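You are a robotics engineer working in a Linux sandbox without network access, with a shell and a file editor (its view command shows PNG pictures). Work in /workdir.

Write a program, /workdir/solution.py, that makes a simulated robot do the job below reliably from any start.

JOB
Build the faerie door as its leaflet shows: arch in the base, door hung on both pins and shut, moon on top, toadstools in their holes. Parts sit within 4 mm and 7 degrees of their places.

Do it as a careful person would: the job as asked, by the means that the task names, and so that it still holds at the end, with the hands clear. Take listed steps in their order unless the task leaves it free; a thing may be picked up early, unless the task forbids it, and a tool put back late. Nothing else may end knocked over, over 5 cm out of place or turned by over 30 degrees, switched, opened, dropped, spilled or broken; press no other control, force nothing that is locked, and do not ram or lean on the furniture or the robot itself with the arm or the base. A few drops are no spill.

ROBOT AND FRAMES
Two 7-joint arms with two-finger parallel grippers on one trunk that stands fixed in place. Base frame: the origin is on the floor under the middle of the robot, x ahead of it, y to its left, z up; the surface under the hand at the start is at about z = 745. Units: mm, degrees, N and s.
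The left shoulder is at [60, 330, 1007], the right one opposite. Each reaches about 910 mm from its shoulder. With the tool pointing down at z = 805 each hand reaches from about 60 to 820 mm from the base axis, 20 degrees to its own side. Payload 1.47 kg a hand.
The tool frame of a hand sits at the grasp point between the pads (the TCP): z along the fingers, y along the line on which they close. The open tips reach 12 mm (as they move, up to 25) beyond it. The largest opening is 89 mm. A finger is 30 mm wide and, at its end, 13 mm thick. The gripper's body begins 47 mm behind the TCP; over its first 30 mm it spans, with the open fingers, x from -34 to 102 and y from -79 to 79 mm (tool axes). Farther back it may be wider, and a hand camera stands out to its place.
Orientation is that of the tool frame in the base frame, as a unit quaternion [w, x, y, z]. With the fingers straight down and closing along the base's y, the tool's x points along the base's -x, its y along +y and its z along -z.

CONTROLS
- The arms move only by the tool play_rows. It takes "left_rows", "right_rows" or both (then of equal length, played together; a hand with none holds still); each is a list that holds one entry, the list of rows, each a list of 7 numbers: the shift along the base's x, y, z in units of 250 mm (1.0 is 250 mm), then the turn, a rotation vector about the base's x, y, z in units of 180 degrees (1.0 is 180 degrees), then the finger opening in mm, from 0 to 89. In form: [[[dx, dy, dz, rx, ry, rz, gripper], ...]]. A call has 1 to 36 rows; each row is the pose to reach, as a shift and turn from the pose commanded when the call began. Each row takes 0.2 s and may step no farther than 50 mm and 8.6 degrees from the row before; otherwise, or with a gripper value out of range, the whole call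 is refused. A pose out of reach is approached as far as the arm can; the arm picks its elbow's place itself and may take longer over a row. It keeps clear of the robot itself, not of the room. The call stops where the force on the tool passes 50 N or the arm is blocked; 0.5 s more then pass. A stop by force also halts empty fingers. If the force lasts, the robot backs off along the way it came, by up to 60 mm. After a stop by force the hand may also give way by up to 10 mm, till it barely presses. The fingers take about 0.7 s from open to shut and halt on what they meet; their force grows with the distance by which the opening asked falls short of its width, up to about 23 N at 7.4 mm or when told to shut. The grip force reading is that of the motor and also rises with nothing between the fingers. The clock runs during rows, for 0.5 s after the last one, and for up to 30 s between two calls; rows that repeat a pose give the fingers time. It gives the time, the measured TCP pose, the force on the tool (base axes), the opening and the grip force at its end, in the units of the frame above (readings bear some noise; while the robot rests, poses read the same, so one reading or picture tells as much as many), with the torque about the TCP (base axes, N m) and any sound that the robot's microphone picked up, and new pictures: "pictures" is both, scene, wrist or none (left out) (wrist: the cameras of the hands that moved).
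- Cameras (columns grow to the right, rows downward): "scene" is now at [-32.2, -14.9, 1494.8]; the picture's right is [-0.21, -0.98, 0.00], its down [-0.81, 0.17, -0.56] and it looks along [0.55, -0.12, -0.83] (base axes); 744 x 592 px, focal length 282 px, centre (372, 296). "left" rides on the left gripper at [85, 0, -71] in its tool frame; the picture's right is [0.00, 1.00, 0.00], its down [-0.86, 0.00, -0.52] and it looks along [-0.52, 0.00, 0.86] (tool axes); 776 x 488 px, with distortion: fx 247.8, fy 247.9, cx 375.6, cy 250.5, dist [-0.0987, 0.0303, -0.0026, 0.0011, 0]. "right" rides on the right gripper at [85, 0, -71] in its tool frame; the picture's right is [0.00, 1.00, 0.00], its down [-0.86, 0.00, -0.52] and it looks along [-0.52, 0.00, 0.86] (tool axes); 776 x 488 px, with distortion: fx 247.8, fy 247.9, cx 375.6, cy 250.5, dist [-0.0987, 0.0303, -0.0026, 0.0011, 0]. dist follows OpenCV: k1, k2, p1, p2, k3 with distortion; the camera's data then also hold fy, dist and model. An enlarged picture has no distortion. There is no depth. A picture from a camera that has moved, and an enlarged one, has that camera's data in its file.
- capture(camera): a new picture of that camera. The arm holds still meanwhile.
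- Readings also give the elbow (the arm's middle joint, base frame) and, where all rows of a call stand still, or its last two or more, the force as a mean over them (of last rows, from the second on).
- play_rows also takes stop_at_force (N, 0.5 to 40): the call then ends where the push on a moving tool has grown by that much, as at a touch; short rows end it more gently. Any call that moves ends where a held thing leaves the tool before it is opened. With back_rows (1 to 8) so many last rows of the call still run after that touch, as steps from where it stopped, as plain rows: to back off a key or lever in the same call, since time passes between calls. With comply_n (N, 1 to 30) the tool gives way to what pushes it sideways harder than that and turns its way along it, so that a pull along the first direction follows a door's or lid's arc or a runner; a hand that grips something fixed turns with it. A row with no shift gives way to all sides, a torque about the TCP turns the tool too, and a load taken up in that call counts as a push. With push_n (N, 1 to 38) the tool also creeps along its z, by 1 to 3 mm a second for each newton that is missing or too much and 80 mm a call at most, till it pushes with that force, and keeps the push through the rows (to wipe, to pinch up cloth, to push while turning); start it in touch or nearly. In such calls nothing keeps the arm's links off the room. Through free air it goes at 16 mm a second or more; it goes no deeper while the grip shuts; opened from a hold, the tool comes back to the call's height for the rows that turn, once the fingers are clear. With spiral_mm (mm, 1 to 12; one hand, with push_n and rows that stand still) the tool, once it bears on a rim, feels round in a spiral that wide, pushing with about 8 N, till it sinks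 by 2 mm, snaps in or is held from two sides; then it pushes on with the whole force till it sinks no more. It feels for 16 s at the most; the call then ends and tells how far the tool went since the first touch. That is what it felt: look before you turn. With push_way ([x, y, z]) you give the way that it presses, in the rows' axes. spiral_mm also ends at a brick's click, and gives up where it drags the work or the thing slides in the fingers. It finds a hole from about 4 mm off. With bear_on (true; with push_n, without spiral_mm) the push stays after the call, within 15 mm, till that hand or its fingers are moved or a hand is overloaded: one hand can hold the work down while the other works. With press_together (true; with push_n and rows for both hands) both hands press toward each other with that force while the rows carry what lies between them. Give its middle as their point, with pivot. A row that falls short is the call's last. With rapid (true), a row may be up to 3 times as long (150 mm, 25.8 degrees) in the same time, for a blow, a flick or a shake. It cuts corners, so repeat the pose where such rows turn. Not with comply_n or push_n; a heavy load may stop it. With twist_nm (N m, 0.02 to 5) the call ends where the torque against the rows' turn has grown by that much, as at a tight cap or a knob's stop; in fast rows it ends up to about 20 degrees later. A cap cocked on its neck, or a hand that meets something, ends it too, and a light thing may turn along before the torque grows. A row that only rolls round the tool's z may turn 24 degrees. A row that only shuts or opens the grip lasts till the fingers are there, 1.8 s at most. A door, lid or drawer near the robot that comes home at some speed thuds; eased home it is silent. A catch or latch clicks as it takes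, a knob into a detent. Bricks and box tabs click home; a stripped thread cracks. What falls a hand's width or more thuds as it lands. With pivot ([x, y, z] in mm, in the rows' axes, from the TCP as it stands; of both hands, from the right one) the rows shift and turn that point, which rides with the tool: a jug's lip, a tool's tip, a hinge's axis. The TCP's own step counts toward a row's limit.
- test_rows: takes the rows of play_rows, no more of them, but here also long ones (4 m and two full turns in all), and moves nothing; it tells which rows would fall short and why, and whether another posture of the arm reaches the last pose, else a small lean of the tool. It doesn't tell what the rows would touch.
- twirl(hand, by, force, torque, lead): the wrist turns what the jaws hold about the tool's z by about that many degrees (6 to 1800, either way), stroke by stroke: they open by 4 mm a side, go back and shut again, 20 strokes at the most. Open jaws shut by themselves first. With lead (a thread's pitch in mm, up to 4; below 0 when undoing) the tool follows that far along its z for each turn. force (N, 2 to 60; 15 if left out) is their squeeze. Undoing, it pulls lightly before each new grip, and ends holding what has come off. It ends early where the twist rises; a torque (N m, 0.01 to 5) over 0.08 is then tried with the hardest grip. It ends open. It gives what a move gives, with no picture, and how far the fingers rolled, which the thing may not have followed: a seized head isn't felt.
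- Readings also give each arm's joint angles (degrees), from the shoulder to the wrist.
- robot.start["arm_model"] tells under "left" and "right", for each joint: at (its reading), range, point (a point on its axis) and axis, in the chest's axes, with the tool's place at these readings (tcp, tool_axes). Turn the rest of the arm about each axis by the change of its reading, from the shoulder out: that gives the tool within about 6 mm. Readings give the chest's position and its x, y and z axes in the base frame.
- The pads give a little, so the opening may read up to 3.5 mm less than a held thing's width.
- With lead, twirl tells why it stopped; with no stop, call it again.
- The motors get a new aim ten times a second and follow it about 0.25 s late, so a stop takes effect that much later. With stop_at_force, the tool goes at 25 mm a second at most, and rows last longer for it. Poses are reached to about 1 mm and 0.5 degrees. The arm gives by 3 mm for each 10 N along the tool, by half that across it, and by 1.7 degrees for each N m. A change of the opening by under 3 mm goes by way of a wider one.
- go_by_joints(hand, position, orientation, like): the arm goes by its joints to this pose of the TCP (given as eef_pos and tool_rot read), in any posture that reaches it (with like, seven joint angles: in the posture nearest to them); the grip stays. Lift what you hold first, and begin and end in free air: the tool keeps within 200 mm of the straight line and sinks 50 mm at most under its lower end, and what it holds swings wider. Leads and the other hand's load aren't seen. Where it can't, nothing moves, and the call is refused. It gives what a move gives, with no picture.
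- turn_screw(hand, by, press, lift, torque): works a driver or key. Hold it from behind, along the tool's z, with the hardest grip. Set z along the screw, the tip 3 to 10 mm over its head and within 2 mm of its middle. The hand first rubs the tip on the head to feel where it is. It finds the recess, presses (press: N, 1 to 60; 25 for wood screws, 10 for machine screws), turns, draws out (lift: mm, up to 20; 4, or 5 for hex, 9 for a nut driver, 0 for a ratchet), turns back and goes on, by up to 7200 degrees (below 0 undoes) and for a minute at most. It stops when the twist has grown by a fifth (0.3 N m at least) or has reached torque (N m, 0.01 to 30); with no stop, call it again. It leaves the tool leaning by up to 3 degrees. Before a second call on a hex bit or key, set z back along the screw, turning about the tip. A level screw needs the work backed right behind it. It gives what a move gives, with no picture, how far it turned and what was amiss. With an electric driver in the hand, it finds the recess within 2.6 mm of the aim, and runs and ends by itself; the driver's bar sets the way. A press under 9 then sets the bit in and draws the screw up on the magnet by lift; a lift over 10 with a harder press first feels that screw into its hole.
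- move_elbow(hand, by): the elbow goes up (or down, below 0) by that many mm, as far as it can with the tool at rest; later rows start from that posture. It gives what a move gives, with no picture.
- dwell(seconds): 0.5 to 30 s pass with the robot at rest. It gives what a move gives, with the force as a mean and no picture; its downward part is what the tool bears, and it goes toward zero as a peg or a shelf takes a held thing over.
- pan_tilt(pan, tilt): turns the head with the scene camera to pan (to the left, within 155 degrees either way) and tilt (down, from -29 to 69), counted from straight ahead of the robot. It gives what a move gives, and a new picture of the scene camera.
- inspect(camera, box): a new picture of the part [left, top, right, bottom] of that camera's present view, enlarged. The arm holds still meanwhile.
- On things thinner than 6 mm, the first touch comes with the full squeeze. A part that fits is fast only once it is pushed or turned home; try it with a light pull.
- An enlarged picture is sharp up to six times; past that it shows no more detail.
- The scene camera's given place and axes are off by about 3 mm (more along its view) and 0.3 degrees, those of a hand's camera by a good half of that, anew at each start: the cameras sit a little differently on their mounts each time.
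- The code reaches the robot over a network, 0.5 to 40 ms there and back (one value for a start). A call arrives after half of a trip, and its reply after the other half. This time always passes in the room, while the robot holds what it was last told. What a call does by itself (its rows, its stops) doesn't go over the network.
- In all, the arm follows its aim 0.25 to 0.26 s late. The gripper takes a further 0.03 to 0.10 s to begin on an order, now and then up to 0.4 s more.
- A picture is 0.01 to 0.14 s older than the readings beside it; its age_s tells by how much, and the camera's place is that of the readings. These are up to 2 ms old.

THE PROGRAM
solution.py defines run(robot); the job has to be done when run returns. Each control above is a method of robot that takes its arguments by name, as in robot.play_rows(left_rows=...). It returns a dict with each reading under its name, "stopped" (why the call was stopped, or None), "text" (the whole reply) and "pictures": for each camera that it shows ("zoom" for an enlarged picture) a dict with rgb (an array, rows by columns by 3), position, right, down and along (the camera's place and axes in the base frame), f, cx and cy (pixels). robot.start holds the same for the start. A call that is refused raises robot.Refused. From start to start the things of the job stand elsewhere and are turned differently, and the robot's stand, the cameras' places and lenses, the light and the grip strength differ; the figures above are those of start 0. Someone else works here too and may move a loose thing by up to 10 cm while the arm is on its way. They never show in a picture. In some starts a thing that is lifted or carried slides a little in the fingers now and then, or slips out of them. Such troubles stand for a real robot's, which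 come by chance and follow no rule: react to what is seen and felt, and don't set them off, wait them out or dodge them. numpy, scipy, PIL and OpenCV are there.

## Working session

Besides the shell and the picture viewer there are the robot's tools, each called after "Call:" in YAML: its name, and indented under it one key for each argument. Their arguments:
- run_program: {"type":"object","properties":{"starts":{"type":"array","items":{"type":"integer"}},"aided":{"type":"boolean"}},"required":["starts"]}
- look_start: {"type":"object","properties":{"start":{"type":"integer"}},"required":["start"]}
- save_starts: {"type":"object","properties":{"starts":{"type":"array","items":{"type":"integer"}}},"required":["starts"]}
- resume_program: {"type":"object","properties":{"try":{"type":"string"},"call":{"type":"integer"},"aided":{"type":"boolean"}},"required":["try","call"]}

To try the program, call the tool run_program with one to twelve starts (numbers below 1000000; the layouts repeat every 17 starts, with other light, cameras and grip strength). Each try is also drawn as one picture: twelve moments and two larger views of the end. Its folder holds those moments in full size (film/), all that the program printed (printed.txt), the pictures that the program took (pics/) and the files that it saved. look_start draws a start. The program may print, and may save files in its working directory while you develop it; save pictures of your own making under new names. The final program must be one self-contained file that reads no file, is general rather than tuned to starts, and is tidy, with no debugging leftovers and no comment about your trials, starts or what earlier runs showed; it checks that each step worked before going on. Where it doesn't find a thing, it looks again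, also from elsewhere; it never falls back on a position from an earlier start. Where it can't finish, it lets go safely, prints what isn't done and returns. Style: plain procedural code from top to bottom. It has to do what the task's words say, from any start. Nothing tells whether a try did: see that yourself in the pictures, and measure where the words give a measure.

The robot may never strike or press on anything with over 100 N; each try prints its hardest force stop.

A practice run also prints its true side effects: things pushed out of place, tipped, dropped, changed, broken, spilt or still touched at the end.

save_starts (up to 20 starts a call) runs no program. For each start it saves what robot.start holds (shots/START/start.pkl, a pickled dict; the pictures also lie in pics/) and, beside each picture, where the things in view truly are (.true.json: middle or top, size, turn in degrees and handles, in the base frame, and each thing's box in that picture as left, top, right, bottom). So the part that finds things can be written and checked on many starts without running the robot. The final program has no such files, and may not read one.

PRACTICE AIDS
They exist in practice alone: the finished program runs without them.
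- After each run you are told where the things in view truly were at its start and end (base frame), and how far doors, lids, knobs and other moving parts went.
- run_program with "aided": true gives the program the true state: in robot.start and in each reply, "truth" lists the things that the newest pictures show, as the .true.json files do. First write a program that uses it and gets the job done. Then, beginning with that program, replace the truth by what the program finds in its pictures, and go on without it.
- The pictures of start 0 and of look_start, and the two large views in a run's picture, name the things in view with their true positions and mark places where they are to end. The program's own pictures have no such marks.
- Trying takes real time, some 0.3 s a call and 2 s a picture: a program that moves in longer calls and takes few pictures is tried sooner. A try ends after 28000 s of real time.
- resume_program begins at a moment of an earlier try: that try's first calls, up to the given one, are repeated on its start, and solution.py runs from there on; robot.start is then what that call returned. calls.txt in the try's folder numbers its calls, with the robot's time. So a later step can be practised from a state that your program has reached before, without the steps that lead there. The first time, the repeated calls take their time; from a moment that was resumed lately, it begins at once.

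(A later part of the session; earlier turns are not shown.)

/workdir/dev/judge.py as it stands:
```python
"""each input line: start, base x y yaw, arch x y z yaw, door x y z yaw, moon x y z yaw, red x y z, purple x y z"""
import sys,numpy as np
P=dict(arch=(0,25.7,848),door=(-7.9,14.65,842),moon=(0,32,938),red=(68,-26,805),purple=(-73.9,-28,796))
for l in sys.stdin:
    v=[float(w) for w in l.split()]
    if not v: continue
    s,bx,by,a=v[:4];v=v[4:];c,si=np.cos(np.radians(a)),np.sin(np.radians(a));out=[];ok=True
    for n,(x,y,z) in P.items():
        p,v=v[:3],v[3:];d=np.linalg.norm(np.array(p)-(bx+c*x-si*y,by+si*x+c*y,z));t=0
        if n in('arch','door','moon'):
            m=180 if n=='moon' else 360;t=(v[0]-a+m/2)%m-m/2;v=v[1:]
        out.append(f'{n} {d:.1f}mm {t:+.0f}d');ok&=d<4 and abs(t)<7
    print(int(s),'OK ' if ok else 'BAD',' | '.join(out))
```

```bash
cd /workdir; cat dev/src/50_looking.py
```

```text
# ---------------------------------------------------------------- looking

PARTS = ('arch', 'door', 'moon', 'red', 'purple')
FREE = (20, 20, 20, 20, 20, 20)  # the doubt about a thing that may lie anyhow: along and about x, y and z
FLAT = (20, 20, 0.01, 0.002, 0.002, 10)  # the doubt about a thing that stands flat at a known height
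FIXED = (0.001,) * 6
YAWS = dict(base=(-180, 180), board=(-175, -5), leaflet=(-125, -55), tray=(-110, -70))  # how each may be turned
# The turn that leaves a part's outline much the same, and the paint that gives it away.
REVERSED = dict(arch=(pose(R=turn(Z, 180)), 'iron'), door=(pose(R=turn(Z, 180)), 'iron'),
                red=(pose(128 * Z, turn(X, 180)), 'cream'), purple=(pose(98 * Z, turn(X, 180)), 'cream'))
ROLLED = [pose(30 * Z, turn(Y, roll)) @ pose(-30 * Z) for roll in (0, -16, 16, -32, 32)]  # the moon, on its round back
WHITE = {}  # for each camera: the table's colour
MOUNT = {}  # for each camera: its pose on the hand, or the correction of its given pose on the head


def camera_pose(picture):
    left, _, right = np.linalg.svd(np.array([picture['right'], picture['down'], picture['along']]).T)
    return pose(picture['position'], left @ right)


def camera_now(camera):
    return (STATE['scene'] if camera == 'scene' else tool(camera)) @ MOUNT[camera]


def robot_parts():
    """The hands and the links of the arms, which may hide things."""
    parts = [(hand_shape(round(STATE[hand + '_grip_width'])), tool(hand)) for hand in HANDS]
    for hand in HANDS:
        top, elbow, wrist = forward(hand, joints(hand))[1][[1, 3, 5]]
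        for a, b in ((elbow, top), (wrist, elbow)):
            parts.append((ARM_LINK, pose(a, turn(unit(np.cross(Z, b - a)), angle(Z, b - a)))))
    return parts


def photograph(camera, points, margin=15):
    """An enlarged picture of the points, with some mm around them; a camera's first one takes in more of the table."""
    lens, margin = STATE['robot'].start['pictures'][camera], margin + 25 * (camera not in WHITE)
    local = apply(inverse(camera_now(camera)), points)
    depth = np.maximum(local[:, 2:], 40)
    flat = np.vstack([(local[:, :2] + side * margin) / depth for side in (-1, 1)]).clip(-1.3, 1.3)
    k1, k2 = lens.get('dist', (0, 0))[:2]
    r2 = (flat ** 2).sum(axis=1, keepdims=True)
    size = np.array(lens['rgb'].shape[1::-1])
    pixels = (flat * (1 + k1 * r2 + k2 * r2 ** 2) * lens['f'] + (lens['cx'], lens['cy'])).clip(0, size)
    half = size / 2 * np.clip((np.ptp(pixels, axis=0) / size).max(), 1 / 6, 1)
    centre = np.clip((pixels.min(axis=0) + pixels.max(axis=0)) / 2, half, size - half)
    box = np.rint([*(centre - half), *(centre + half)]).astype(int).tolist()
    picture = command('inspect', camera=camera, box=box)['pictures']['zoom']
    shot = dict(rgb=cv2.GaussianBlur(np.float32(picture['rgb']), (0, 0), 0.8), f=picture['f'], maps={},
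                camera=camera_now(camera), centre=np.array([picture['cx'], picture['cy']]) - 0.5, hands=robot_parts())
    if camera not in WHITE:
        WHITE[camera] = table_colour(shot)
    cut_off = shot['rgb'][..., 0] > 250
    shot['rgb'] /= WHITE[camera]
    red, green, blue = shot['rgb'][cut_off].T
    shot['rgb'][cut_off, 0] = np.maximum(red, 1.6 * green - 0.6 * blue)  # overexposed wood and gold lose their red
    return shot


def table_colour(shot):
    """The table's colour in a picture. Taken as white, it makes the most spots look like table, wood and moss."""
    grid = apply(WORLD['table'], list(product(range(-450, 451, 10), range(-220, 221, 10), (0,))))
    grid = grid[framed(shot, project(shot, grid)[0])]
    u, v = np.rint(project(shot, grid)[0]).astype(int).T
    covers = [(SHAPES[name], WORLD[name]) for name in ('board', 'base') if name in WORLD] + shot['hands']
    colours, bare = shot['rgb'][v, u] + 1, ~hidden(grid, shot['camera'][:3, 3], covers)
    bare |= bare.sum() < 30
    seen = colours / RANDOM.choice(colours[bare], 200)[:, None]
    table, wood, moss = (likeness(seen, PAINTS.index(paint)) for paint in ('table', 'wood', 'moss'))
    best = np.argmax(sum(np.sqrt(like.sum(axis=1)) for like in (table * bare, wood, moss)))
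    colours = colours[bare & (table[best] > 0.5)]
    warmth = colours[:, 0] / colours[:, 2]  # the paper and the tray are warmer
    colours = colours[warmth <= np.median(warmth)]
    return np.median(colours[colours.sum(axis=1) >= np.percentile(colours.sum(axis=1), 30)], axis=0)


def corners(name, T=None):
    return apply(WORLD[name] if T is None else T, SHAPES[name]['corners'])


def note(name, T):
    """Keeps a thing's newly measured pose. The parts seated on it have moved along."""
    for part in PARTS:
        if homes(part)[0]['host'] == name and at_home(part):
            note(part, T @ inverse(WORLD[name]) @ WORLD[part])
    WORLD[name] = T


def things_beside(name):
    return [n for n in WORLD if n != name and n not in ZONES]


def in_hand(name):
    return any(name == held for held, _ in HELD.values())


def in_the_way(name, supports=True):
    """The other things that may hide some of this one."""
    names = PARTS + (('base', 'board') if supports else ())
    return ([(SHAPES[n], WORLD[n]) for n in names if n != name and n in WORLD]
            + [(SHAPES[n], tool(hand) @ G) for hand, (n, G) in HELD.items() if n != name])


def viewpoint(hand, middle, distance, sights, name=None, lean=10):
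    """Takes the hand to where its camera sees the middle from a new side. Gives whether it could."""
    lens, now, options = MOUNT[hand][:3, 3], joints(hand), []
    spot = lens + distance * np.array([-0.36, 0, 0.93])
    probes = apply(WORLD[name], painted(SHAPES[name])[:60, :3]) if name in WORLD else middle[None]
    for yaw, tilt, back in product(range(0, 360, 30), (-15, 0, 15, 30, 45), (0, 50, 110)):
        R = turn(Z, yaw) @ DOWN @ turn(Y, -tilt)
        T = pose(middle - R @ (spot + back * unit(spot - lens)), R)
        sight = unit(apply(T, lens) - middle)
        sameness = max([0] + [45 - angle(sight, earlier) for earlier in sights])
        options.append((sameness + 0.15 * back + 0.4 * abs(tilt - lean) + RANDOM.uniform(0, 3), T, sight))
    options.sort(key=lambda option: option[0])
    screens = in_the_way(name, False) + [(SHAPES[n], WORLD[n]) for n in ('tray', 'leaflet') if n in WORLD]
    scored = []
    for cost, T, sight in options:
        if scored and cost > min(score[0] for score in scored) and len(scored) > 5:
            break
        q = posture(hand, T)
        if q is not None and room(hand, T, q, 89, HELD.get(hand)) > 12:
            covered = hidden(probes, apply(T, lens), screens).mean()
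            stretched = max(0, 48 - q[3])  # a straight arm does not follow a path well
            scored.append((cost + 0.05 * abs(q - now).max() + 60 * covered + 2 * stretched, T, sight))
    for _, T, sight in sorted(scored, key=lambda score: score[0])[:4]:
        if travel(hand, T):
            sights.append(sight)
            return True
    return False


def views(hand, name, leans, sights):
    """Pictures of a thing from several sides, best from others than those in sights."""
    shape = SHAPES[name]
    middle, distance = apply(WORLD[name], shape['middle']), 165 + 0.9 * shape['radius']
    return [photograph(hand, corners(name), 20) for lean in leans
            if viewpoint(hand, middle, distance, sights, name, lean)]


def hands_near(point):
    """Both hands, the handier first: the one that is out already, unless the point is far from it."""
    def cost(hand):
        distance = np.linalg.norm((point - shoulder(hand))[:2])
        return max(distance, 600) + 0.1 * distance + 60 * parked(hand)
    return sorted(HANDS, key=cost)


def close_views(name, sights):
    """Two views with the nearer hand, or with the other where that one finds no way."""
    near, far = hands_near(WORLD[name][:3, 3])
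    return views(near, name, (10, 10), sights) or views(far, name, (10, 10), sights)


def best_of(*found):
    """The surest of some (pose, sureness) pairs."""
    return max(found, key=lambda candidate: candidate[1])


def measure(name, T, shots, reaches=(6, 3, 1.5, 1), doubt=FREE, axes=np.eye(3)):
    """Fits a thing to pictures. Gives its pose, and from 0 to 1 how sure it is that the thing is there."""
    others = in_the_way(name)
    T, met, _ = fit(SHAPES[name], T, shots, reaches, doubt, axes, others)
    return T, met * min(1, colour_share(SHAPES[name], T, shots, others, SHAPES[name]['paint']) / 0.7)


def measure_part(name, T, shots, reaches=(6, 3, 1.5, 1)):
    """Like measure, but where a part looks much the same when turned, it finds out how it is turned."""
    if name == 'moon':
        return best_of(*(measure(name, T @ roll, shots, reaches) for roll in ROLLED))
    if name not in REVERSED:
        return measure(name, T, shots, reaches, FLAT if name == 'base' else FREE)
    reverse, paint = REVERSED[name]
    found = [measure(name, guess, shots, reaches) for guess in (T, T @ reverse)]
    signs = [0.5 * colour_share(SHAPES[name], T, shots, in_the_way(name), PAINTS.index(paint)) + 0.3 * rests(name, T)
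             for T, _ in found]
    return found[np.argmax([sure + sign for (_, sure), sign in zip(found, signs)])]


def likely_poses(name):
    """Where a thing was last seen; once in place, the arch may have tipped since, and the door swung."""
    if name == 'arch' and at_home(name):
        return [WORLD[name]] + [upright(WORLD[name]) @ pose(R=turn(X, lean)) for lean in (0, 2, 4, 5.5, -2, -4, -5.5)]
    if name == 'door' and at_home(name):
        return [WORLD[name]] + [WORLD['arch'] @ hung(degrees) for degrees in range(0, 121, 6)]
    return [WORLD[name]]


def measure_host(host, shots):
    """Sees whether a thing that parts go into is still in its place, and just where."""
    rocking = 0.3 if host == 'arch' else 0.01
    doubt, found = (1, 1, 0.15, rocking, rocking, 0.5), []
    for guess in likely_poses(host):
        if all(sure < 0.6 for _, sure in found):
            found += [measure(host, guess, shots, reaches, doubt) for reaches in ((3, 2, 1), (10, 6, 3, 2, 1))]
    T, sure = best_of(*found)
    if sure > 0.25:
        note(host, T)
    return sure > 0.25


def check_host(name, shots):
    """If a part is near its seat, measures its host and sets the pictures right by it."""
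    home = homes(name)[0] if name in PARTS else None
    if home and home['host'] in WORLD and np.linalg.norm((WORLD[name] - raised(home, 0))[:3, 3]) < 100:
        if measure_host(home['host'], shots):
            for shot in shots:
                align(shot, home['host'], (3, 1.5, 1), 0.5)


def align(shot, name, reaches, doubt):
    """Corrects a picture's camera by a thing whose pose is known. Gives the correction and the share of edges met."""
    _, met, correction = fit(SHAPES[name], WORLD[name], [shot], reaches, FIXED, others=in_the_way(name), mount=doubt)
    shot['camera'] = shot['camera'] @ correction
    return correction, met


def rests(name, T):
    """Whether a part at T would be borne, and sink into nothing that is surely there but its own seat."""
    points, home = apply(T, SHAPES[name]['points']), homes(name)[0]
    gap = {n: least_gap(SHAPES[n], WORLD[n], points) for n in ('table', *things_beside(name))}
    allowed = dict(table=6, leaflet=8, base=5, **{n: 5 for n in PARTS[:PARTS.index(name)] if at_home(n)})
    if home['host'] in WORLD and np.linalg.norm((T - raised(home, -home['depth']))[:3, 3]) < 15:
        allowed[home['host']] = 30
    return (in_hand(name) or min(gap.values()) < 8) and all(gap.get(n, 0) > -mm for n, mm in allowed.items())


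def search(name, shots, points):
    """The likeliest pose of a part near any of the points, however it lies, and how sure that is."""
    shape, others, found = SHAPES[name], in_the_way(name, False), [(None, 0)]
    skin = shape['skin'][shape['skin'][:, 6] == shape['paint'], :3]
    if 'leaflet' in WORLD:
        points = points[gaps(SHAPES['leaflet'], apply(inverse(WORLD['leaflet']), points)) > 6]
    for spot in colour_spots(shape, shots, points, others, 5):
        Rs = Rotation.from_quat(RANDOM.normal(size=(1500, 4))).as_matrix()
        ps = spot - np.einsum('nij,nj->ni', Rs, RANDOM.choice(skin, len(Rs)))
        for guess, _ in climb(shape, Rs, ps, shots, others):
            T, sure = measure_part(name, guess, shots, (8, 4, 2, 1.5))
            found.append((T, sure * (1 if rests(name, T) else 0.4)))
        if max(sure for _, sure in found) > 0.5:
            break
    return best_of(*found)


def search_flat(name, shots, z, region):
    """The likeliest pose of a thing that stands flat at height z, and how sure that is."""
    yaws = YAWS[name]
    Rs = np.array([turn(Z, yaw) for yaw in RANDOM.uniform(*yaws, 2500)])
    ps = RANDOM.uniform((*region[0], z), (*region[1], z), (len(Rs), 3))
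    found = []
    for guess, score in climb(SHAPES[name], Rs, ps, shots, in_the_way(name, False), np.array([X, Y]), np.array([Z])):
        for spin in (0, 180):
            T = guess @ pose(R=turn(Z, spin))
            inside = abs(T[:2, 3] - T[:2, 3].clip(*region)).max() < 40
            if inside and yaws[0] <= np.degrees(np.arctan2(T[1, 0], T[0, 0])) <= yaws[1]:
                T, sure = measure(name, T, shots, (16, 8, 4, 2), FLAT)
                found.append((T, sure * min(1, max(score, 0) / 0.6)))
    return best_of(*found, (None, 0))


def search_furniture(name, shots):
    """The board lies on the table and the base on the board; the leaflet stands behind them."""
    x, _, z = WORLD['table'][:3, 3]
    near, far = (x + 150, x + 450) if name == 'leaflet' else (280, 800)
    return search_flat(name, shots, z + 9 * (name == 'base'), ((near, -480), (far, 480)))


def grid_around(T, half_width, half_depth, step=8):
    """Points over the table around a pose."""
    xs, ys = np.arange(-half_width, half_width + 1, step), np.arange(-half_depth, half_depth + 1, step)
    return apply(T, list(product(xs, ys, (6, 16, 35, 60, 80, 120))))


def set_board(T):
    WORLD.update(board=T, table=T, clutter=pose(T[:3, 3]))


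def table_picture(camera):
    return photograph(camera, apply(WORLD['table'], list(product((-450, 450), (-250, 380), (0, 220)))), 0)


def scene_picture(pan, tilt):
    """Both arms out of the way, and the table as the head sees it."""
    for hand in HANDS:
        park(hand)
    STATE['scene'] = camera_pose(command('pan_tilt', pan=pan, tilt=tilt)['pictures']['scene'])
    return table_picture('scene')


def wide_pictures():
    """The table from the head at several turns; while the board or the base is missing, also from the parked hands."""
    for pan, tilt in ((0, 52), (-12, 47), (12, 56)):
        yield scene_picture(pan, tilt)
    for hand in HANDS:
        if 'board' not in WORLD or 'base' not in WORLD:
            yield table_picture(hand)


def find_furniture():
    """The board, the base and the leaflet, roughly; it looks again where it is in doubt."""
    best = dict(board=0.15, base=0.15, leaflet=0.15)
    for shot in wide_pictures():
        for name in best:
            T, sure = search_furniture(name, [shot])
            if sure > best[name]:
                WORLD[name], best[name] = T, sure
                if name == 'board':
                    set_board(T)
        if min(best.values()) > 0.3:
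            break
    if 'board' not in WORLD or 'base' not in WORLD:
        raise Setback('the board or the base is not to be seen')


def calibration_views(hand):
    """Pictures of the base at several turns and leans of the hand, and the base's pose that suits them all."""
    for _ in range(3):
        shots, doubt = views(hand, 'base', (0, 35, 0, 35), []), (20, 20, 20, 0.005, 0.005, 20)
        T, _, correction = fit(SHAPES['base'], WORLD['base'], shots, (16, 8, 4, 2, 1.5, 1), doubt, mount=1)
        corrected = [dict(shot, camera=shot['camera'] @ correction) for shot in shots]
        if len(shots) > 2 and min(measure('base', T, [shot], (1.5,), FIXED)[1] for shot in corrected) > 0.25:
            WORLD['base'] = T
            return shots, T
        WHITE.pop(hand, None)
        find_furniture()
    raise Setback(f'the {hand} camera does not see the base')


def calibrate():
    """Finds how each camera sits on its hand, and the height of the board."""
    expected = WORLD['base'][2, 3]
    seen = {hand: calibration_views(hand) for hand in hands_near(WORLD['base'][:3, 3])}
    height = np.median([expected] + [T[2, 3] for _, T in seen.values()])
    for hand, (shots, T) in seen.items():
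        level = shifted(T, Z * (height - T[2, 3]))
        WORLD['base'], _, correction = fit(SHAPES['base'], level, shots, (16, 8, 4, 2, 1.5, 1), FLAT, mount=1)
        MOUNT[hand] = MOUNT[hand] @ correction
    set_board(shifted(WORLD['board'], Z * (height - 9 - WORLD['board'][2, 3])))


def overview(hand):
    """Wide pictures of the board and the table around it, from above and from other sides each time."""
    shots, sights = [], [turn(Z, RANDOM.uniform(0, 360)) @ turn(Y, 20) @ Z]
    for x in (-120, 120, 0):
        middle = apply(WORLD['board'], (x, 0, 20))
        if viewpoint(hand, middle, 340, sights, lean=0):
            area = apply(WORLD['board'], list(product((x - 230, x + 230), (-220, 220), (0,))))
            shots.append(photograph(hand, area, 0))
    return shots


def confirm_furniture(name, shots):
    """Measures the board, the base or the leaflet where it was last seen, or else searches for it."""
    T, sure = measure(name, WORLD[name], shots, (16, 8, 4, 2), FLAT) if name in WORLD else (None, 0)
    if sure < 0.3:
        T, sure = best_of((T, sure), search_furniture(name, shots))
    if sure > 0.2:
        note(name, T)


def find_parts(shots):
    """Confirms each part where it was last seen, or else searches the whole table for it."""
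    for name in ('door', 'red', 'purple', 'moon', 'arch'):
        if in_hand(name):
            continue
        T, sure = measure(name, WORLD[name], shots, (8, 4, 2, 1.5)) if name in WORLD else (None, 0)
        if sure < 0.4:
            T, sure = best_of((T, sure), search(name, shots, grid_around(WORLD['board'], 400, 300)))
        if sure > 0.15:
            note(name, T)


def find_tray():
    """Measures the tray, for work close to it; while in doubt, it adds pictures from other sides."""
    x, y, z = WORLD['tray'][:3, 3]
    rim, sights, shots, found = apply(WORLD['tray'], (-115, 0, 55)), [], [], [(WORLD['tray'], 0.12)]
    while len(found) < 4 and best_of(*found)[1] < 0.2:
        shots += [photograph('right', corners('tray'), 70) for _ in range(2) if viewpoint('right', rim, 330, sights)]
        found.append(search_flat('tray', shots, z, ((x - 90, y - 130), (x + 90, y + 50))) if shots else (None, 0))
    WORLD['tray'] = best_of(*found)[0]
    WORLD['wall'] = pose(Y * min(0, WORLD['tray'][1, 3] + 430))  # the wall is no nearer than the tray's far side


def survey():
    """Looks over the whole table from a safe height."""
    for hand in HANDS:
        go_up(hand)
    WORLD['unknown'] = WORLD['table']
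    shots = overview(hands_near(WORLD['board'][:3, 3])[0])
    del WORLD['unknown']
    for name in ('base', 'board'):
        confirm_furniture(name, shots)
    set_board(WORLD['board'])
    scene = scene_picture(RANDOM.uniform(-8, 8), 52)
    MOUNT['scene'] = MOUNT['scene'] @ align(scene, 'base', (16, 8, 4, 2), 1.5)[0]
    confirm_furniture('leaflet', [scene])
    find_parts(shots + [scene])


def locate(name):
    """Measures a thing from close by; if it is not where it was, looks around it and then over the whole table.

    Gives whether it was found.
    """
    sights = []
    for _ in range(7):
        if name in WORLD:
            before, loose, shots = WORLD[name], name in PARTS and not at_home(name), close_views(name, sights)
            if shots:
                check_host(name, shots)
            T, sure = None, 0
            for guess in likely_poses(name):
                if shots and sure < 0.5:
                    T, sure = best_of((T, sure), measure_part(name, guess, shots))
            if sure < 0.45 and shots and name in PARTS:
                ground = pose((*apply(before, SHAPES[name]['middle'])[:2], WORLD['table'][2, 3]))
                T, sure = best_of((T, sure), search(name, shots, grid_around(ground, 100, 100, 5)))
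            if sure > 0.3:
                note(name, T)
                if name in PARTS and not loose and not at_home(name):
                    continue  # it seems to have left its seat, which takes a second look to believe
                if len(shots) > 1 and np.linalg.norm((corners(name) - corners(name, before)).mean(axis=0)) < 25:
                    return True
                if loose:
                    continue
        survey()
    print(f'The {name} is not to be found.')
    return False
```

Call:
run_program:
  starts: [213,214,215,216,217,218,219,220,221,222,223,224]

```text
start 213: the program ran to its end; ended at 548 s after 238 calls; force stops 0; side effects: none; picture: runs/057_start213/film.png
truly, at the start (base frame, mm): mossy base middle [633.0, -77.0, 768.0], turned -22.0 degrees; stone arch middle [582.0, 199.0, 835.0], turned -90.0 degrees; teal faerie door middle [473.0, 207.0, 810.0], turned -90.0 degrees; gold moon topper middle [343.0, 49.0, 763.0], turned 48.0 degrees; red toadstool middle [444.0, 106.0, 792.0], turned 72.0 degrees; purple toadstool middle [353.0, -148.0, 774.0], turned -32.0 degrees; faerie door project board middle [519.0, 69.0, 755.0], turned -90.0 degrees; folded green t-shirt middle [507.0, 506.0, 776.0], turned -89.0 degrees; folded green t-shirt middle [517.0, 510.0, 755.0], turned -91.0 degrees; door leaflet middle [807.0, 267.0, 878.0], turned -96.0 degrees
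truly, at the end (base frame, mm): mossy base middle [633.0, -77.0, 768.0], turned -22.0 degrees; stone arch middle [642.0, -53.0, 848.0], turned -22.0 degrees; teal faerie door middle [631.0, -60.0, 842.0], turned -21.0 degrees; gold moon topper middle [645.0, -48.0, 938.0], turned -22.0 degrees; red toadstool middle [687.0, -127.0, 805.0], turned 72.0 degrees; purple toadstool middle [554.0, -76.0, 796.0], turned -33.0 degrees; folded green t-shirt middle [507.0, 506.0, 776.0], turned -89.0 degrees; purple t-shirt middle [531.0, -438.0, 783.0]; folded green t-shirt middle [517.0, 510.0, 755.0], turned -91.0 degrees
The faerie door is built.

start 214: the program ran to its end; ended at 554 s after 235 calls; force stops 0; side effects: none; picture: runs/057_start214/film.png
truly, at the start (base frame, mm): mossy base middle [571.0, -259.0, 768.0], turned -26.0 degrees; stone arch middle [531.0, 40.0, 835.0], turned -90.0 degrees; teal faerie door middle [422.0, 48.0, 810.0], turned -90.0 degrees; gold moon topper middle [442.0, -49.0, 772.0], turned 76.0 degrees; red toadstool middle [307.0, -134.0, 783.0], turned -164.0 degrees; purple toadstool middle [391.0, -312.0, 783.0], turned -21.0 degrees; faerie door project board middle [467.0, -90.0, 755.0], turned -90.0 degrees; door leaflet middle [779.0, 113.0, 878.0], turned -95.0 degrees; folded green t-shirt middle [457.0, 355.0, 776.0], turned -89.0 degrees; purple t-shirt middle [481.0, -588.0, 783.0]; folded green t-shirt middle [467.0, 359.0, 755.0], turned -91.0 degrees; laundry tray middle [477.0, -580.0, 772.0], turned -90.0 degrees
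truly, at the end (base frame, mm): mossy base middle [571.0, -259.0, 768.0], turned -26.0 degrees; stone arch middle [582.0, -237.0, 848.0], turned -26.0 degrees; teal faerie door middle [571.0, -243.0, 842.0], turned -25.0 degrees; gold moon topper middle [585.0, -232.0, 938.0], turned 155.0 degrees; red toadstool middle [621.0, -313.0, 805.0], turned -162.0 degrees; purple toadstool middle [493.0, -253.0, 796.0], turned -16.0 degrees; folded green t-shirt middle [457.0, 355.0, 776.0], turned -89.0 degrees; folded green t-shirt middle [467.0, 359.0, 755.0], turned -91.0 degrees; half moon middle [422.0, 553.0, 751.0], turned -65.0 degrees; sign letter a middle [337.0, 547.0, 751.0], turned -70.0 degrees
The faerie door is built.

start 215: the program ran to its end; ended at 673 s after 299 calls; force stops 0; side effects: none; picture: runs/057_start215/film.png
truly, at the start (base frame, mm): mossy base middle [480.0, -65.0, 768.0], turned -134.0 degrees; stone arch middle [484.0, 213.0, 835.0], turned -92.0 degrees; teal faerie door middle [376.0, 225.0, 810.0], turned -92.0 degrees; gold moon topper middle [307.0, 163.0, 772.0], turned -128.0 degrees; red toadstool middle [322.0, -233.0, 783.0], turned 139.0 degrees; purple toadstool middle [408.0, 138.0, 783.0], turned 166.0 degrees; purple t-shirt middle [431.0, -438.0, 783.0]; laundry tray middle [427.0, -430.0, 772.0], turned -90.0 degrees; faerie door project board middle [416.0, 85.0, 755.0], turned -92.0 degrees; door leaflet middle [731.0, 200.0, 878.0], turned -89.0 degrees
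truly, at the end (base frame, mm): mossy base middle [480.0, -65.0, 768.0], turned -134.0 degrees; stone arch middle [498.0, -82.0, 848.0], turned -134.0 degrees; teal faerie door middle [495.0, -69.0, 842.0], turned -134.0 degrees; gold moon topper middle [502.0, -86.0, 938.0], turned -133.0 degrees; red toadstool middle [413.0, -95.0, 805.0], turned 138.0 degrees; purple toadstool middle [511.0, 7.0, 796.0], turned -177.0 degrees; purple t-shirt middle [431.0, -438.0, 783.0]; folded green t-shirt middle [407.0, 505.0, 776.0], turned -89.0 degrees; laundry tray middle [427.0, -430.0, 772.0], turned -90.0 degrees; folded green t-shirt middle [417.0, 510.0, 755.0], turned -91.0 degrees
purple: the purple is not where it was
purple: the fingers did not close on the purple
purple: the purple left the fingers
The faerie door is built.

start 216: the program ran to its end; ended at 508 s after 232 calls; force stops 0; side effects: none; picture: runs/057_start216/film.png
truly, at the start (base frame, mm): mossy base middle [506.0, -314.0, 768.0], turned -147.0 degrees; stone arch middle [594.0, 11.0, 835.0], turned -97.0 degrees; teal faerie door middle [487.0, 33.0, 810.0], turned -97.0 degrees; gold moon topper middle [496.0, -68.0, 772.0], turned -113.0 degrees; red toadstool middle [346.0, -216.0, 783.0], turned 123.0 degrees; purple toadstool middle [377.0, -92.0, 783.0], turned 131.0 degrees; faerie door project board middle [514.0, -110.0, 755.0], turned -97.0 degrees; purple t-shirt middle [531.0, -588.0, 783.0]; laundry tray middle [527.0, -580.0, 772.0], turned -90.0 degrees
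truly, at the end (base frame, mm): mossy base middle [506.0, -314.0, 768.0], turned -147.0 degrees; stone arch middle [519.0, -335.0, 848.0], turned -147.0 degrees; teal faerie door middle [520.0, -322.0, 842.0], turned -146.0 degrees; gold moon topper middle [523.0, -340.0, 938.0], turned -147.0 degrees; red toadstool middle [434.0, -329.0, 805.0], turned 121.0 degrees; purple toadstool middle [552.0, -250.0, 796.0], turned 122.0 degrees; folded green t-shirt middle [507.0, 355.0, 776.0], turned -89.0 degrees; folded green t-shirt middle [517.0, 359.0, 755.0], turned -91.0 degrees; sign letter a middle [387.0, 547.0, 751.0], turned -70.0 degrees
The faerie door is built.

start 217: the program ran to its end; ended at 876 s after 405 calls; force stops 0; side effects: none; picture: runs/057_start217/film.png
truly, at the start (base frame, mm): mossy base middle [481.0, -158.0, 768.0], turned 161.0 degrees; stone arch middle [513.0, 103.0, 835.0], turned -94.0 degrees; teal faerie door middle [405.0, 119.0, 810.0], turned -94.0 degrees; gold moon topper middle [620.0, 96.0, 763.0], turned -90.0 degrees; red toadstool middle [305.0, -9.0, 792.0], turned -121.0 degrees; purple toadstool middle [365.0, -344.0, 774.0], turned -115.0 degrees; faerie door project board middle [440.0, -22.0, 755.0], turned -94.0 degrees; purple t-shirt middle [481.0, -538.0, 783.0]; laundry tray middle [477.0, -530.0, 772.0], turned -90.0 degrees; door leaflet middle [770.0, 159.0, 878.0], turned -97.0 degrees; folded green t-shirt middle [457.0, 405.0, 776.0], turned -89.0 degrees; folded green t-shirt middle [467.0, 410.0, 755.0], turned -91.0 degrees
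truly, at the end (base frame, mm): mossy base middle [481.0, -158.0, 768.0], turned 161.0 degrees; stone arch middle [474.0, -181.0, 848.0], turned 161.0 degrees; teal faerie door middle [484.0, -174.0, 842.0], turned 161.0 degrees; gold moon topper middle [471.0, -187.0, 938.0], turned -19.0 degrees; red toadstool middle [425.0, -111.0, 805.0], turned -122.0 degrees; purple toadstool middle [560.0, -154.0, 796.0], turned 96.0 degrees; folded green t-shirt middle [457.0, 405.0, 776.0], turned -89.0 degrees; folded green t-shirt middle [467.0, 410.0, 755.0], turned -91.0 degrees
purple: the purple left the fingers
The faerie door is built.

start 218: the program ran to its end; ended at 676 s after 290 calls; force stops 0; side effects: none; picture: runs/057_start218/film.png
truly, at the start (base frame, mm): mossy base middle [544.0, -176.0, 768.0], turned -7.0 degrees; stone arch middle [480.0, 90.0, 835.0], turned -90.0 degrees; teal faerie door middle [372.0, 98.0, 810.0], turned -90.0 degrees; gold moon topper middle [251.0, -76.0, 763.0], turned 58.0 degrees; red toadstool middle [503.0, -50.0, 792.0], turned -34.0 degrees; purple toadstool middle [390.0, 16.0, 783.0], turned 121.0 degrees; faerie door project board middle [417.0, -40.0, 755.0], turned -90.0 degrees; door leaflet middle [732.0, 179.0, 878.0], turned -86.0 degrees; folded green t-shirt middle [407.0, 405.0, 776.0], turned -89.0 degrees; purple t-shirt middle [431.0, -538.0, 783.0]; laundry tray middle [427.0, -530.0, 772.0], turned -90.0 degrees; folded green t-shirt middle [417.0, 410.0, 755.0], turned -91.0 degrees
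truly, at the end (base frame, mm): mossy base middle [544.0, -176.0, 768.0], turned -7.0 degrees; stone arch middle [548.0, -151.0, 848.0], turned -6.0 degrees; teal faerie door middle [539.0, -161.0, 842.0], turned -6.0 degrees; gold moon topper middle [549.0, -145.0, 938.0], turned -6.0 degrees; red toadstool middle [610.0, -210.0, 805.0], turned -32.0 degrees; purple toadstool middle [467.0, -196.0, 796.0], turned 106.0 degrees; folded green t-shirt middle [407.0, 405.0, 776.0], turned -89.0 degrees; folded green t-shirt middle [417.0, 410.0, 755.0], turned -91.0 degrees; purple t-shirt middle [431.0, -538.0, 783.0]
purple: the purple is not where it was
The faerie door is built.

start 219: the program ran to its end; ended at 535 s after 242 calls; force stops 0; side effects: none; picture: runs/057_start219/film.png
truly, at the start (base frame, mm): mossy base middle [489.0, -66.0, 768.0], turned -154.0 degrees; stone arch middle [488.0, 109.0, 835.0], turned -91.0 degrees; teal faerie door middle [380.0, 118.0, 810.0], turned -91.0 degrees; gold moon topper middle [262.0, 50.0, 763.0], turned 141.0 degrees; red toadstool middle [604.0, 147.0, 762.0], turned 98.0 degrees; purple toadstool middle [234.0, -173.0, 774.0], turned -16.0 degrees; faerie door project board middle [422.0, -20.0, 755.0], turned -91.0 degrees; folded green t-shirt middle [407.0, 455.0, 776.0], turned -89.0 degrees; folded green t-shirt middle [417.0, 459.0, 755.0], turned -91.0 degrees; door leaflet middle [738.0, 209.0, 878.0], turned -89.0 degrees; purple t-shirt middle [431.0, -488.0, 783.0]; laundry tray middle [427.0, -480.0, 772.0], turned -90.0 degrees
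truly, at the end (base frame, mm): mossy base middle [489.0, -66.0, 768.0], turned -154.0 degrees; stone arch middle [499.0, -89.0, 848.0], turned -154.0 degrees; teal faerie door middle [502.0, -76.0, 842.0], turned -153.0 degrees; gold moon topper middle [502.0, -94.0, 938.0], turned -154.0 degrees; red toadstool middle [416.0, -72.0, 805.0], turned 93.0 degrees; purple toadstool middle [543.0, -8.0, 796.0], turned -17.0 degrees; folded green t-shirt middle [407.0, 455.0, 776.0], turned -89.0 degrees; folded green t-shirt middle [417.0, 459.0, 755.0], turned -91.0 degrees; purple t-shirt middle [431.0, -488.0, 783.0]; laundry tray middle [427.0, -480.0, 772.0], turned -90.0 degrees
The faerie door is built.

start 220: the program ran to its end; ended at 587 s after 256 calls; force stops 0; side effects: none; picture: runs/057_start220/film.png
truly, at the start (base frame, mm): mossy base middle [511.0, -66.0, 768.0], turned -172.0 degrees; stone arch middle [478.0, 102.0, 835.0], turned -90.0 degrees; teal faerie door middle [370.0, 111.0, 810.0], turned -90.0 degrees; gold moon topper middle [345.0, -332.0, 763.0], turned -19.0 degrees; red toadstool middle [302.0, -32.0, 792.0], turned 170.0 degrees; purple toadstool middle [236.0, -282.0, 774.0], turned 96.0 degrees; faerie door project board middle [414.0, -27.0, 755.0], turned -90.0 degrees; folded green t-shirt middle [407.0, 405.0, 776.0], turned -89.0 degrees; purple t-shirt middle [431.0, -538.0, 783.0]; laundry tray middle [427.0, -530.0, 772.0], turned -90.0 degrees; folded green t-shirt middle [417.0, 410.0, 755.0], turned -91.0 degrees
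truly, at the end (base frame, mm): mossy base middle [511.0, -66.0, 768.0], turned -172.0 degrees; stone arch middle [514.0, -91.0, 848.0], turned -172.0 degrees; teal faerie door middle [520.0, -79.0, 842.0], turned -172.0 degrees; gold moon topper middle [515.0, -98.0, 938.0], turned 7.0 degrees; red toadstool middle [439.0, -49.0, 805.0], turned 165.0 degrees; purple toadstool middle [579.0, -26.0, 796.0], turned 97.0 degrees; folded green t-shirt middle [407.0, 405.0, 776.0], turned -89.0 degrees; folded green t-shirt middle [417.0, 410.0, 755.0], turned -91.0 degrees; purple t-shirt middle [431.0, -538.0, 783.0]
The faerie door is built.

start 221: the program ran to its end; ended at 790 s after 347 calls; force stops 0; side effects: none; picture: runs/057_start221/film.png
truly, at the start (base frame, mm): mossy base middle [449.0, -344.0, 768.0], turned -12.0 degrees; stone arch middle [502.0, -11.0, 835.0], turned -98.0 degrees; teal faerie door middle [396.0, 12.0, 810.0], turned -98.0 degrees; gold moon topper middle [492.0, -106.0, 772.0], turned -176.0 degrees; red toadstool middle [359.0, -208.0, 792.0], turned 141.0 degrees; purple toadstool middle [344.0, -21.0, 783.0], turned -62.0 degrees; faerie door project board middle [421.0, -131.0, 755.0], turned -98.0 degrees; door leaflet middle [715.0, 87.0, 878.0], turned -90.0 degrees; purple t-shirt middle [431.0, -588.0, 783.0]; laundry tray middle [427.0, -580.0, 772.0], turned -90.0 degrees
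truly, at the end (base frame, mm): mossy base middle [449.0, -344.0, 768.0], turned -12.0 degrees; stone arch middle [454.0, -320.0, 848.0], turned -12.0 degrees; teal faerie door middle [444.0, -329.0, 842.0], turned -12.0 degrees; gold moon topper middle [456.0, -313.0, 938.0], turned 168.0 degrees; red toadstool middle [511.0, -384.0, 805.0], turned -16.0 degrees; purple toadstool middle [371.0, -357.0, 796.0], turned -57.0 degrees; folded green t-shirt middle [407.0, 355.0, 776.0], turned -89.0 degrees; folded green t-shirt middle [417.0, 360.0, 755.0], turned -91.0 degrees; half moon middle [372.0, 553.0, 751.0], turned -65.0 degrees
red: the red left the fingers
The faerie door is built.

start 222: the program ran to its end; ended at 528 s after 250 calls; force stops 0; side effects: none; picture: runs/057_start222/film.png
truly, at the start (base frame, mm): mossy base middle [437.0, -92.0, 768.0], turned -81.0 degrees; stone arch middle [490.0, 109.0, 835.0], turned -90.0 degrees; teal faerie door middle [382.0, 118.0, 810.0], turned -90.0 degrees; gold moon topper middle [247.0, -91.0, 763.0], turned 95.0 degrees; red toadstool middle [327.0, 129.0, 792.0], turned -171.0 degrees; purple toadstool middle [435.0, -266.0, 774.0], turned -134.0 degrees; faerie door project board middle [426.0, -20.0, 755.0], turned -90.0 degrees; door leaflet middle [727.0, 261.0, 878.0], turned -84.0 degrees; folded green t-shirt middle [407.0, 455.0, 776.0], turned -89.0 degrees; folded green t-shirt middle [417.0, 460.0, 755.0], turned -91.0 degrees; purple t-shirt middle [431.0, -488.0, 783.0]; laundry tray middle [427.0, -480.0, 772.0], turned -90.0 degrees
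truly, at the end (base frame, mm): mossy base middle [437.0, -92.0, 768.0], turned -81.0 degrees; stone arch middle [461.0, -88.0, 848.0], turned -81.0 degrees; teal faerie door middle [450.0, -82.0, 842.0], turned -80.0 degrees; gold moon topper middle [467.0, -87.0, 938.0], turned 99.0 degrees; red toadstool middle [421.0, -165.0, 805.0], turned -175.0 degrees; purple toadstool middle [397.0, -25.0, 796.0], turned -136.0 degrees; folded green t-shirt middle [407.0, 455.0, 776.0], turned -89.0 degrees; folded green t-shirt middle [417.0, 460.0, 755.0], turned -91.0 degrees; purple t-shirt middle [431.0, -488.0, 783.0]; laundry tray middle [427.0, -480.0, 772.0], turned -90.0 degrees
The faerie door is built.

start 223: the program ran to its end; ended at 517 s after 233 calls; force stops 0; side effects: none; picture: runs/057_start223/film.png
truly, at the start (base frame, mm): mossy base middle [494.0, -282.0, 768.0], turned -96.0 degrees; stone arch middle [539.0, -56.0, 835.0], turned -96.0 degrees; teal faerie door middle [432.0, -36.0, 810.0], turned -96.0 degrees; gold moon topper middle [594.0, -32.0, 772.0], turned 75.0 degrees; red toadstool middle [315.0, -289.0, 792.0], turned 171.0 degrees; purple toadstool middle [614.0, -152.0, 774.0], turned -153.0 degrees; purple t-shirt middle [481.0, -638.0, 783.0]; laundry tray middle [477.0, -630.0, 772.0], turned -90.0 degrees; faerie door project board middle [461.0, -178.0, 755.0], turned -96.0 degrees; door leaflet middle [786.0, 27.0, 878.0], turned -93.0 degrees; folded green t-shirt middle [457.0, 305.0, 776.0], turned -89.0 degrees; folded green t-shirt middle [467.0, 309.0, 755.0], turned -91.0 degrees
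truly, at the end (base frame, mm): mossy base middle [494.0, -282.0, 768.0], turned -96.0 degrees; stone arch middle [519.0, -286.0, 848.0], turned -96.0 degrees; teal faerie door middle [509.0, -277.0, 842.0], turned -96.0 degrees; gold moon topper middle [525.0, -286.0, 938.0], turned 83.0 degrees; red toadstool middle [459.0, -347.0, 805.0], turned 93.0 degrees; purple toadstool middle [474.0, -206.0, 796.0], turned -151.0 degrees; folded green t-shirt middle [457.0, 305.0, 776.0], turned -89.0 degrees; folded green t-shirt middle [467.0, 309.0, 755.0], turned -91.0 degrees; half moon middle [422.0, 503.0, 751.0], turned -65.0 degrees; sign letter a middle [337.0, 497.0, 751.0], turned -70.0 degrees
The faerie door is built.

start 224: the program ran to its end; ended at 500 s after 232 calls; force stops 0; side effects: none; picture: runs/057_start224/film.png
truly, at the start (base frame, mm): mossy base middle [504.0, -144.0, 768.0], turned 127.0 degrees; stone arch middle [486.0, 98.0, 835.0], turned -90.0 degrees; teal faerie door middle [378.0, 105.0, 810.0], turned -90.0 degrees; gold moon topper middle [235.0, -71.0, 763.0], turned 49.0 degrees; red toadstool middle [326.0, -48.0, 792.0], turned 18.0 degrees; purple toadstool middle [311.0, 36.0, 783.0], turned 171.0 degrees; faerie door project board middle [424.0, -32.0, 755.0], turned -90.0 degrees; purple t-shirt middle [431.0, -538.0, 783.0]; door leaflet middle [737.0, 160.0, 878.0], turned -90.0 degrees; laundry tray middle [427.0, -530.0, 772.0], turned -90.0 degrees; folded green t-shirt middle [407.0, 405.0, 776.0], turned -89.0 degrees
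truly, at the end (base frame, mm): mossy base middle [504.0, -144.0, 768.0], turned 127.0 degrees; stone arch middle [484.0, -159.0, 848.0], turned 127.0 degrees; teal faerie door middle [497.0, -159.0, 842.0], turned 127.0 degrees; gold moon topper middle [479.0, -163.0, 938.0], turned 126.0 degrees; red toadstool middle [485.0, -73.0, 805.0], turned 19.0 degrees; purple toadstool middle [571.0, -185.0, 796.0], turned 164.0 degrees; folded green t-shirt middle [407.0, 405.0, 776.0], turned -89.0 degrees; folded green t-shirt middle [417.0, 410.0, 755.0], turned -91.0 degrees; purple t-shirt middle [431.0, -538.0, 783.0]
The faerie door is built.
```

```bash
cd /workdir; python3 dev/judge.py <<'EOF'
213 633 -77 -22  642 -53 848 -22  631 -60 842 -21  645 -48 938 -22  687 -127 805  554 -76 796
214 571 -259 -26  582 -237 848 -26  571 -243 842 -25  585 -232 938 155  621 -313 805  493 -253 796
215 480 -65 -134  498 -82 848 -134  495 -69 842 -134  502 -86 938 -133  413 -95 805  511 7 796
216 506 -314 -147  519 -335 848 -147  520 -322 842 -146  523 -340 938 -147  434 -329 805  552 -250 796
217 481 -158 161  474 -181 848 161  484 -174 842 161  471 -187 938 -19  425 -111 805  560 -154 796
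218 544 -176 -7  548 -151 848 -6  539 -161 842 -6  549 -145 938 -6  610 -210 805  467 -196 796
219 489 -66 -154  499 -89 848 -154  502 -76 842 -153  502 -94 938 -154  416 -72 805  543 -8 796
220 511 -66 -172  514 -91 848 -172  520 -79 842 -172  515 -98 938 7  439 -49 805  579 -26 796
221 449 -344 -12  454 -320 848 -12  444 -329 842 -12  456 -313 938 168  511 -384 805  371 -357 796
222 437 -92 -81  461 -88 848 -81  450 -82 842 -80  467 -87 938 99  421 -165 805  397 -25 796
223 494 -282 -96  519 -286 848 -96  509 -277 842 -96  525 -286 938 83  459 -347 805  474 -206 796
224 504 -144 127  484 -159 848 127  497 -159 842 127  479 -163 938 126  485 -73 805  571 -185 796
EOF
ls runs/057_start215
```

```text
213 OK  arch 0.7mm +0d | door 0.5mm +1d | moon 0.7mm +0d | red 0.8mm +0d | purple 0.7mm +0d
214 OK  arch 1.1mm +0d | door 0.9mm +1d | moon 1.8mm +1d | red 0.9mm +0d | purple 1.4mm +0d
215 OK  arch 1.0mm +0d | door 1.1mm +0d | moon 1.6mm +1d | red 1.4mm +0d | purple 0.6mm +0d
216 OK  arch 1.1mm +0d | door 0.6mm +1d | moon 0.9mm +0d | red 0.8mm +0d | purple 0.8mm +0d
217 OK  arch 1.9mm +0d | door 0.5mm +0d | moon 1.3mm +0d | red 0.3mm +0d | purple 1.6mm +0d
218 OK  arch 1.0mm +1d | door 1.2mm +1d | moon 1.3mm +1d | red 1.7mm +0d | purple 1.2mm +0d
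219 OK  arch 1.3mm +0d | door 0.6mm +1d | moon 1.3mm +0d | red 0.7mm +0d | purple 0.5mm +0d
220 OK  arch 0.7mm +0d | door 1.0mm +0d | moon 0.6mm -1d | red 1.3mm +0d | purple 2.4mm +0d
221 OK  arch 1.2mm +0d | door 1.0mm +0d | moon 0.5mm +0d | red 1.0mm +0d | purple 1.0mm +0d
222 OK  arch 1.4mm +0d | door 0.3mm +1d | moon 1.6mm +0d | red 2.0mm +0d | purple 1.8mm +0d
223 OK  arch 1.4mm +0d | door 1.4mm +0d | moon 1.1mm -1d | red 2.0mm +0d | purple 0.4mm +0d
224 OK  arch 0.7mm +0d | door 0.1mm +0d | moon 0.6mm -1d | red 1.6mm +0d | purple 1.2mm +0d
calls.txt
film
film.png
pics
printed.txt
solution.py
```

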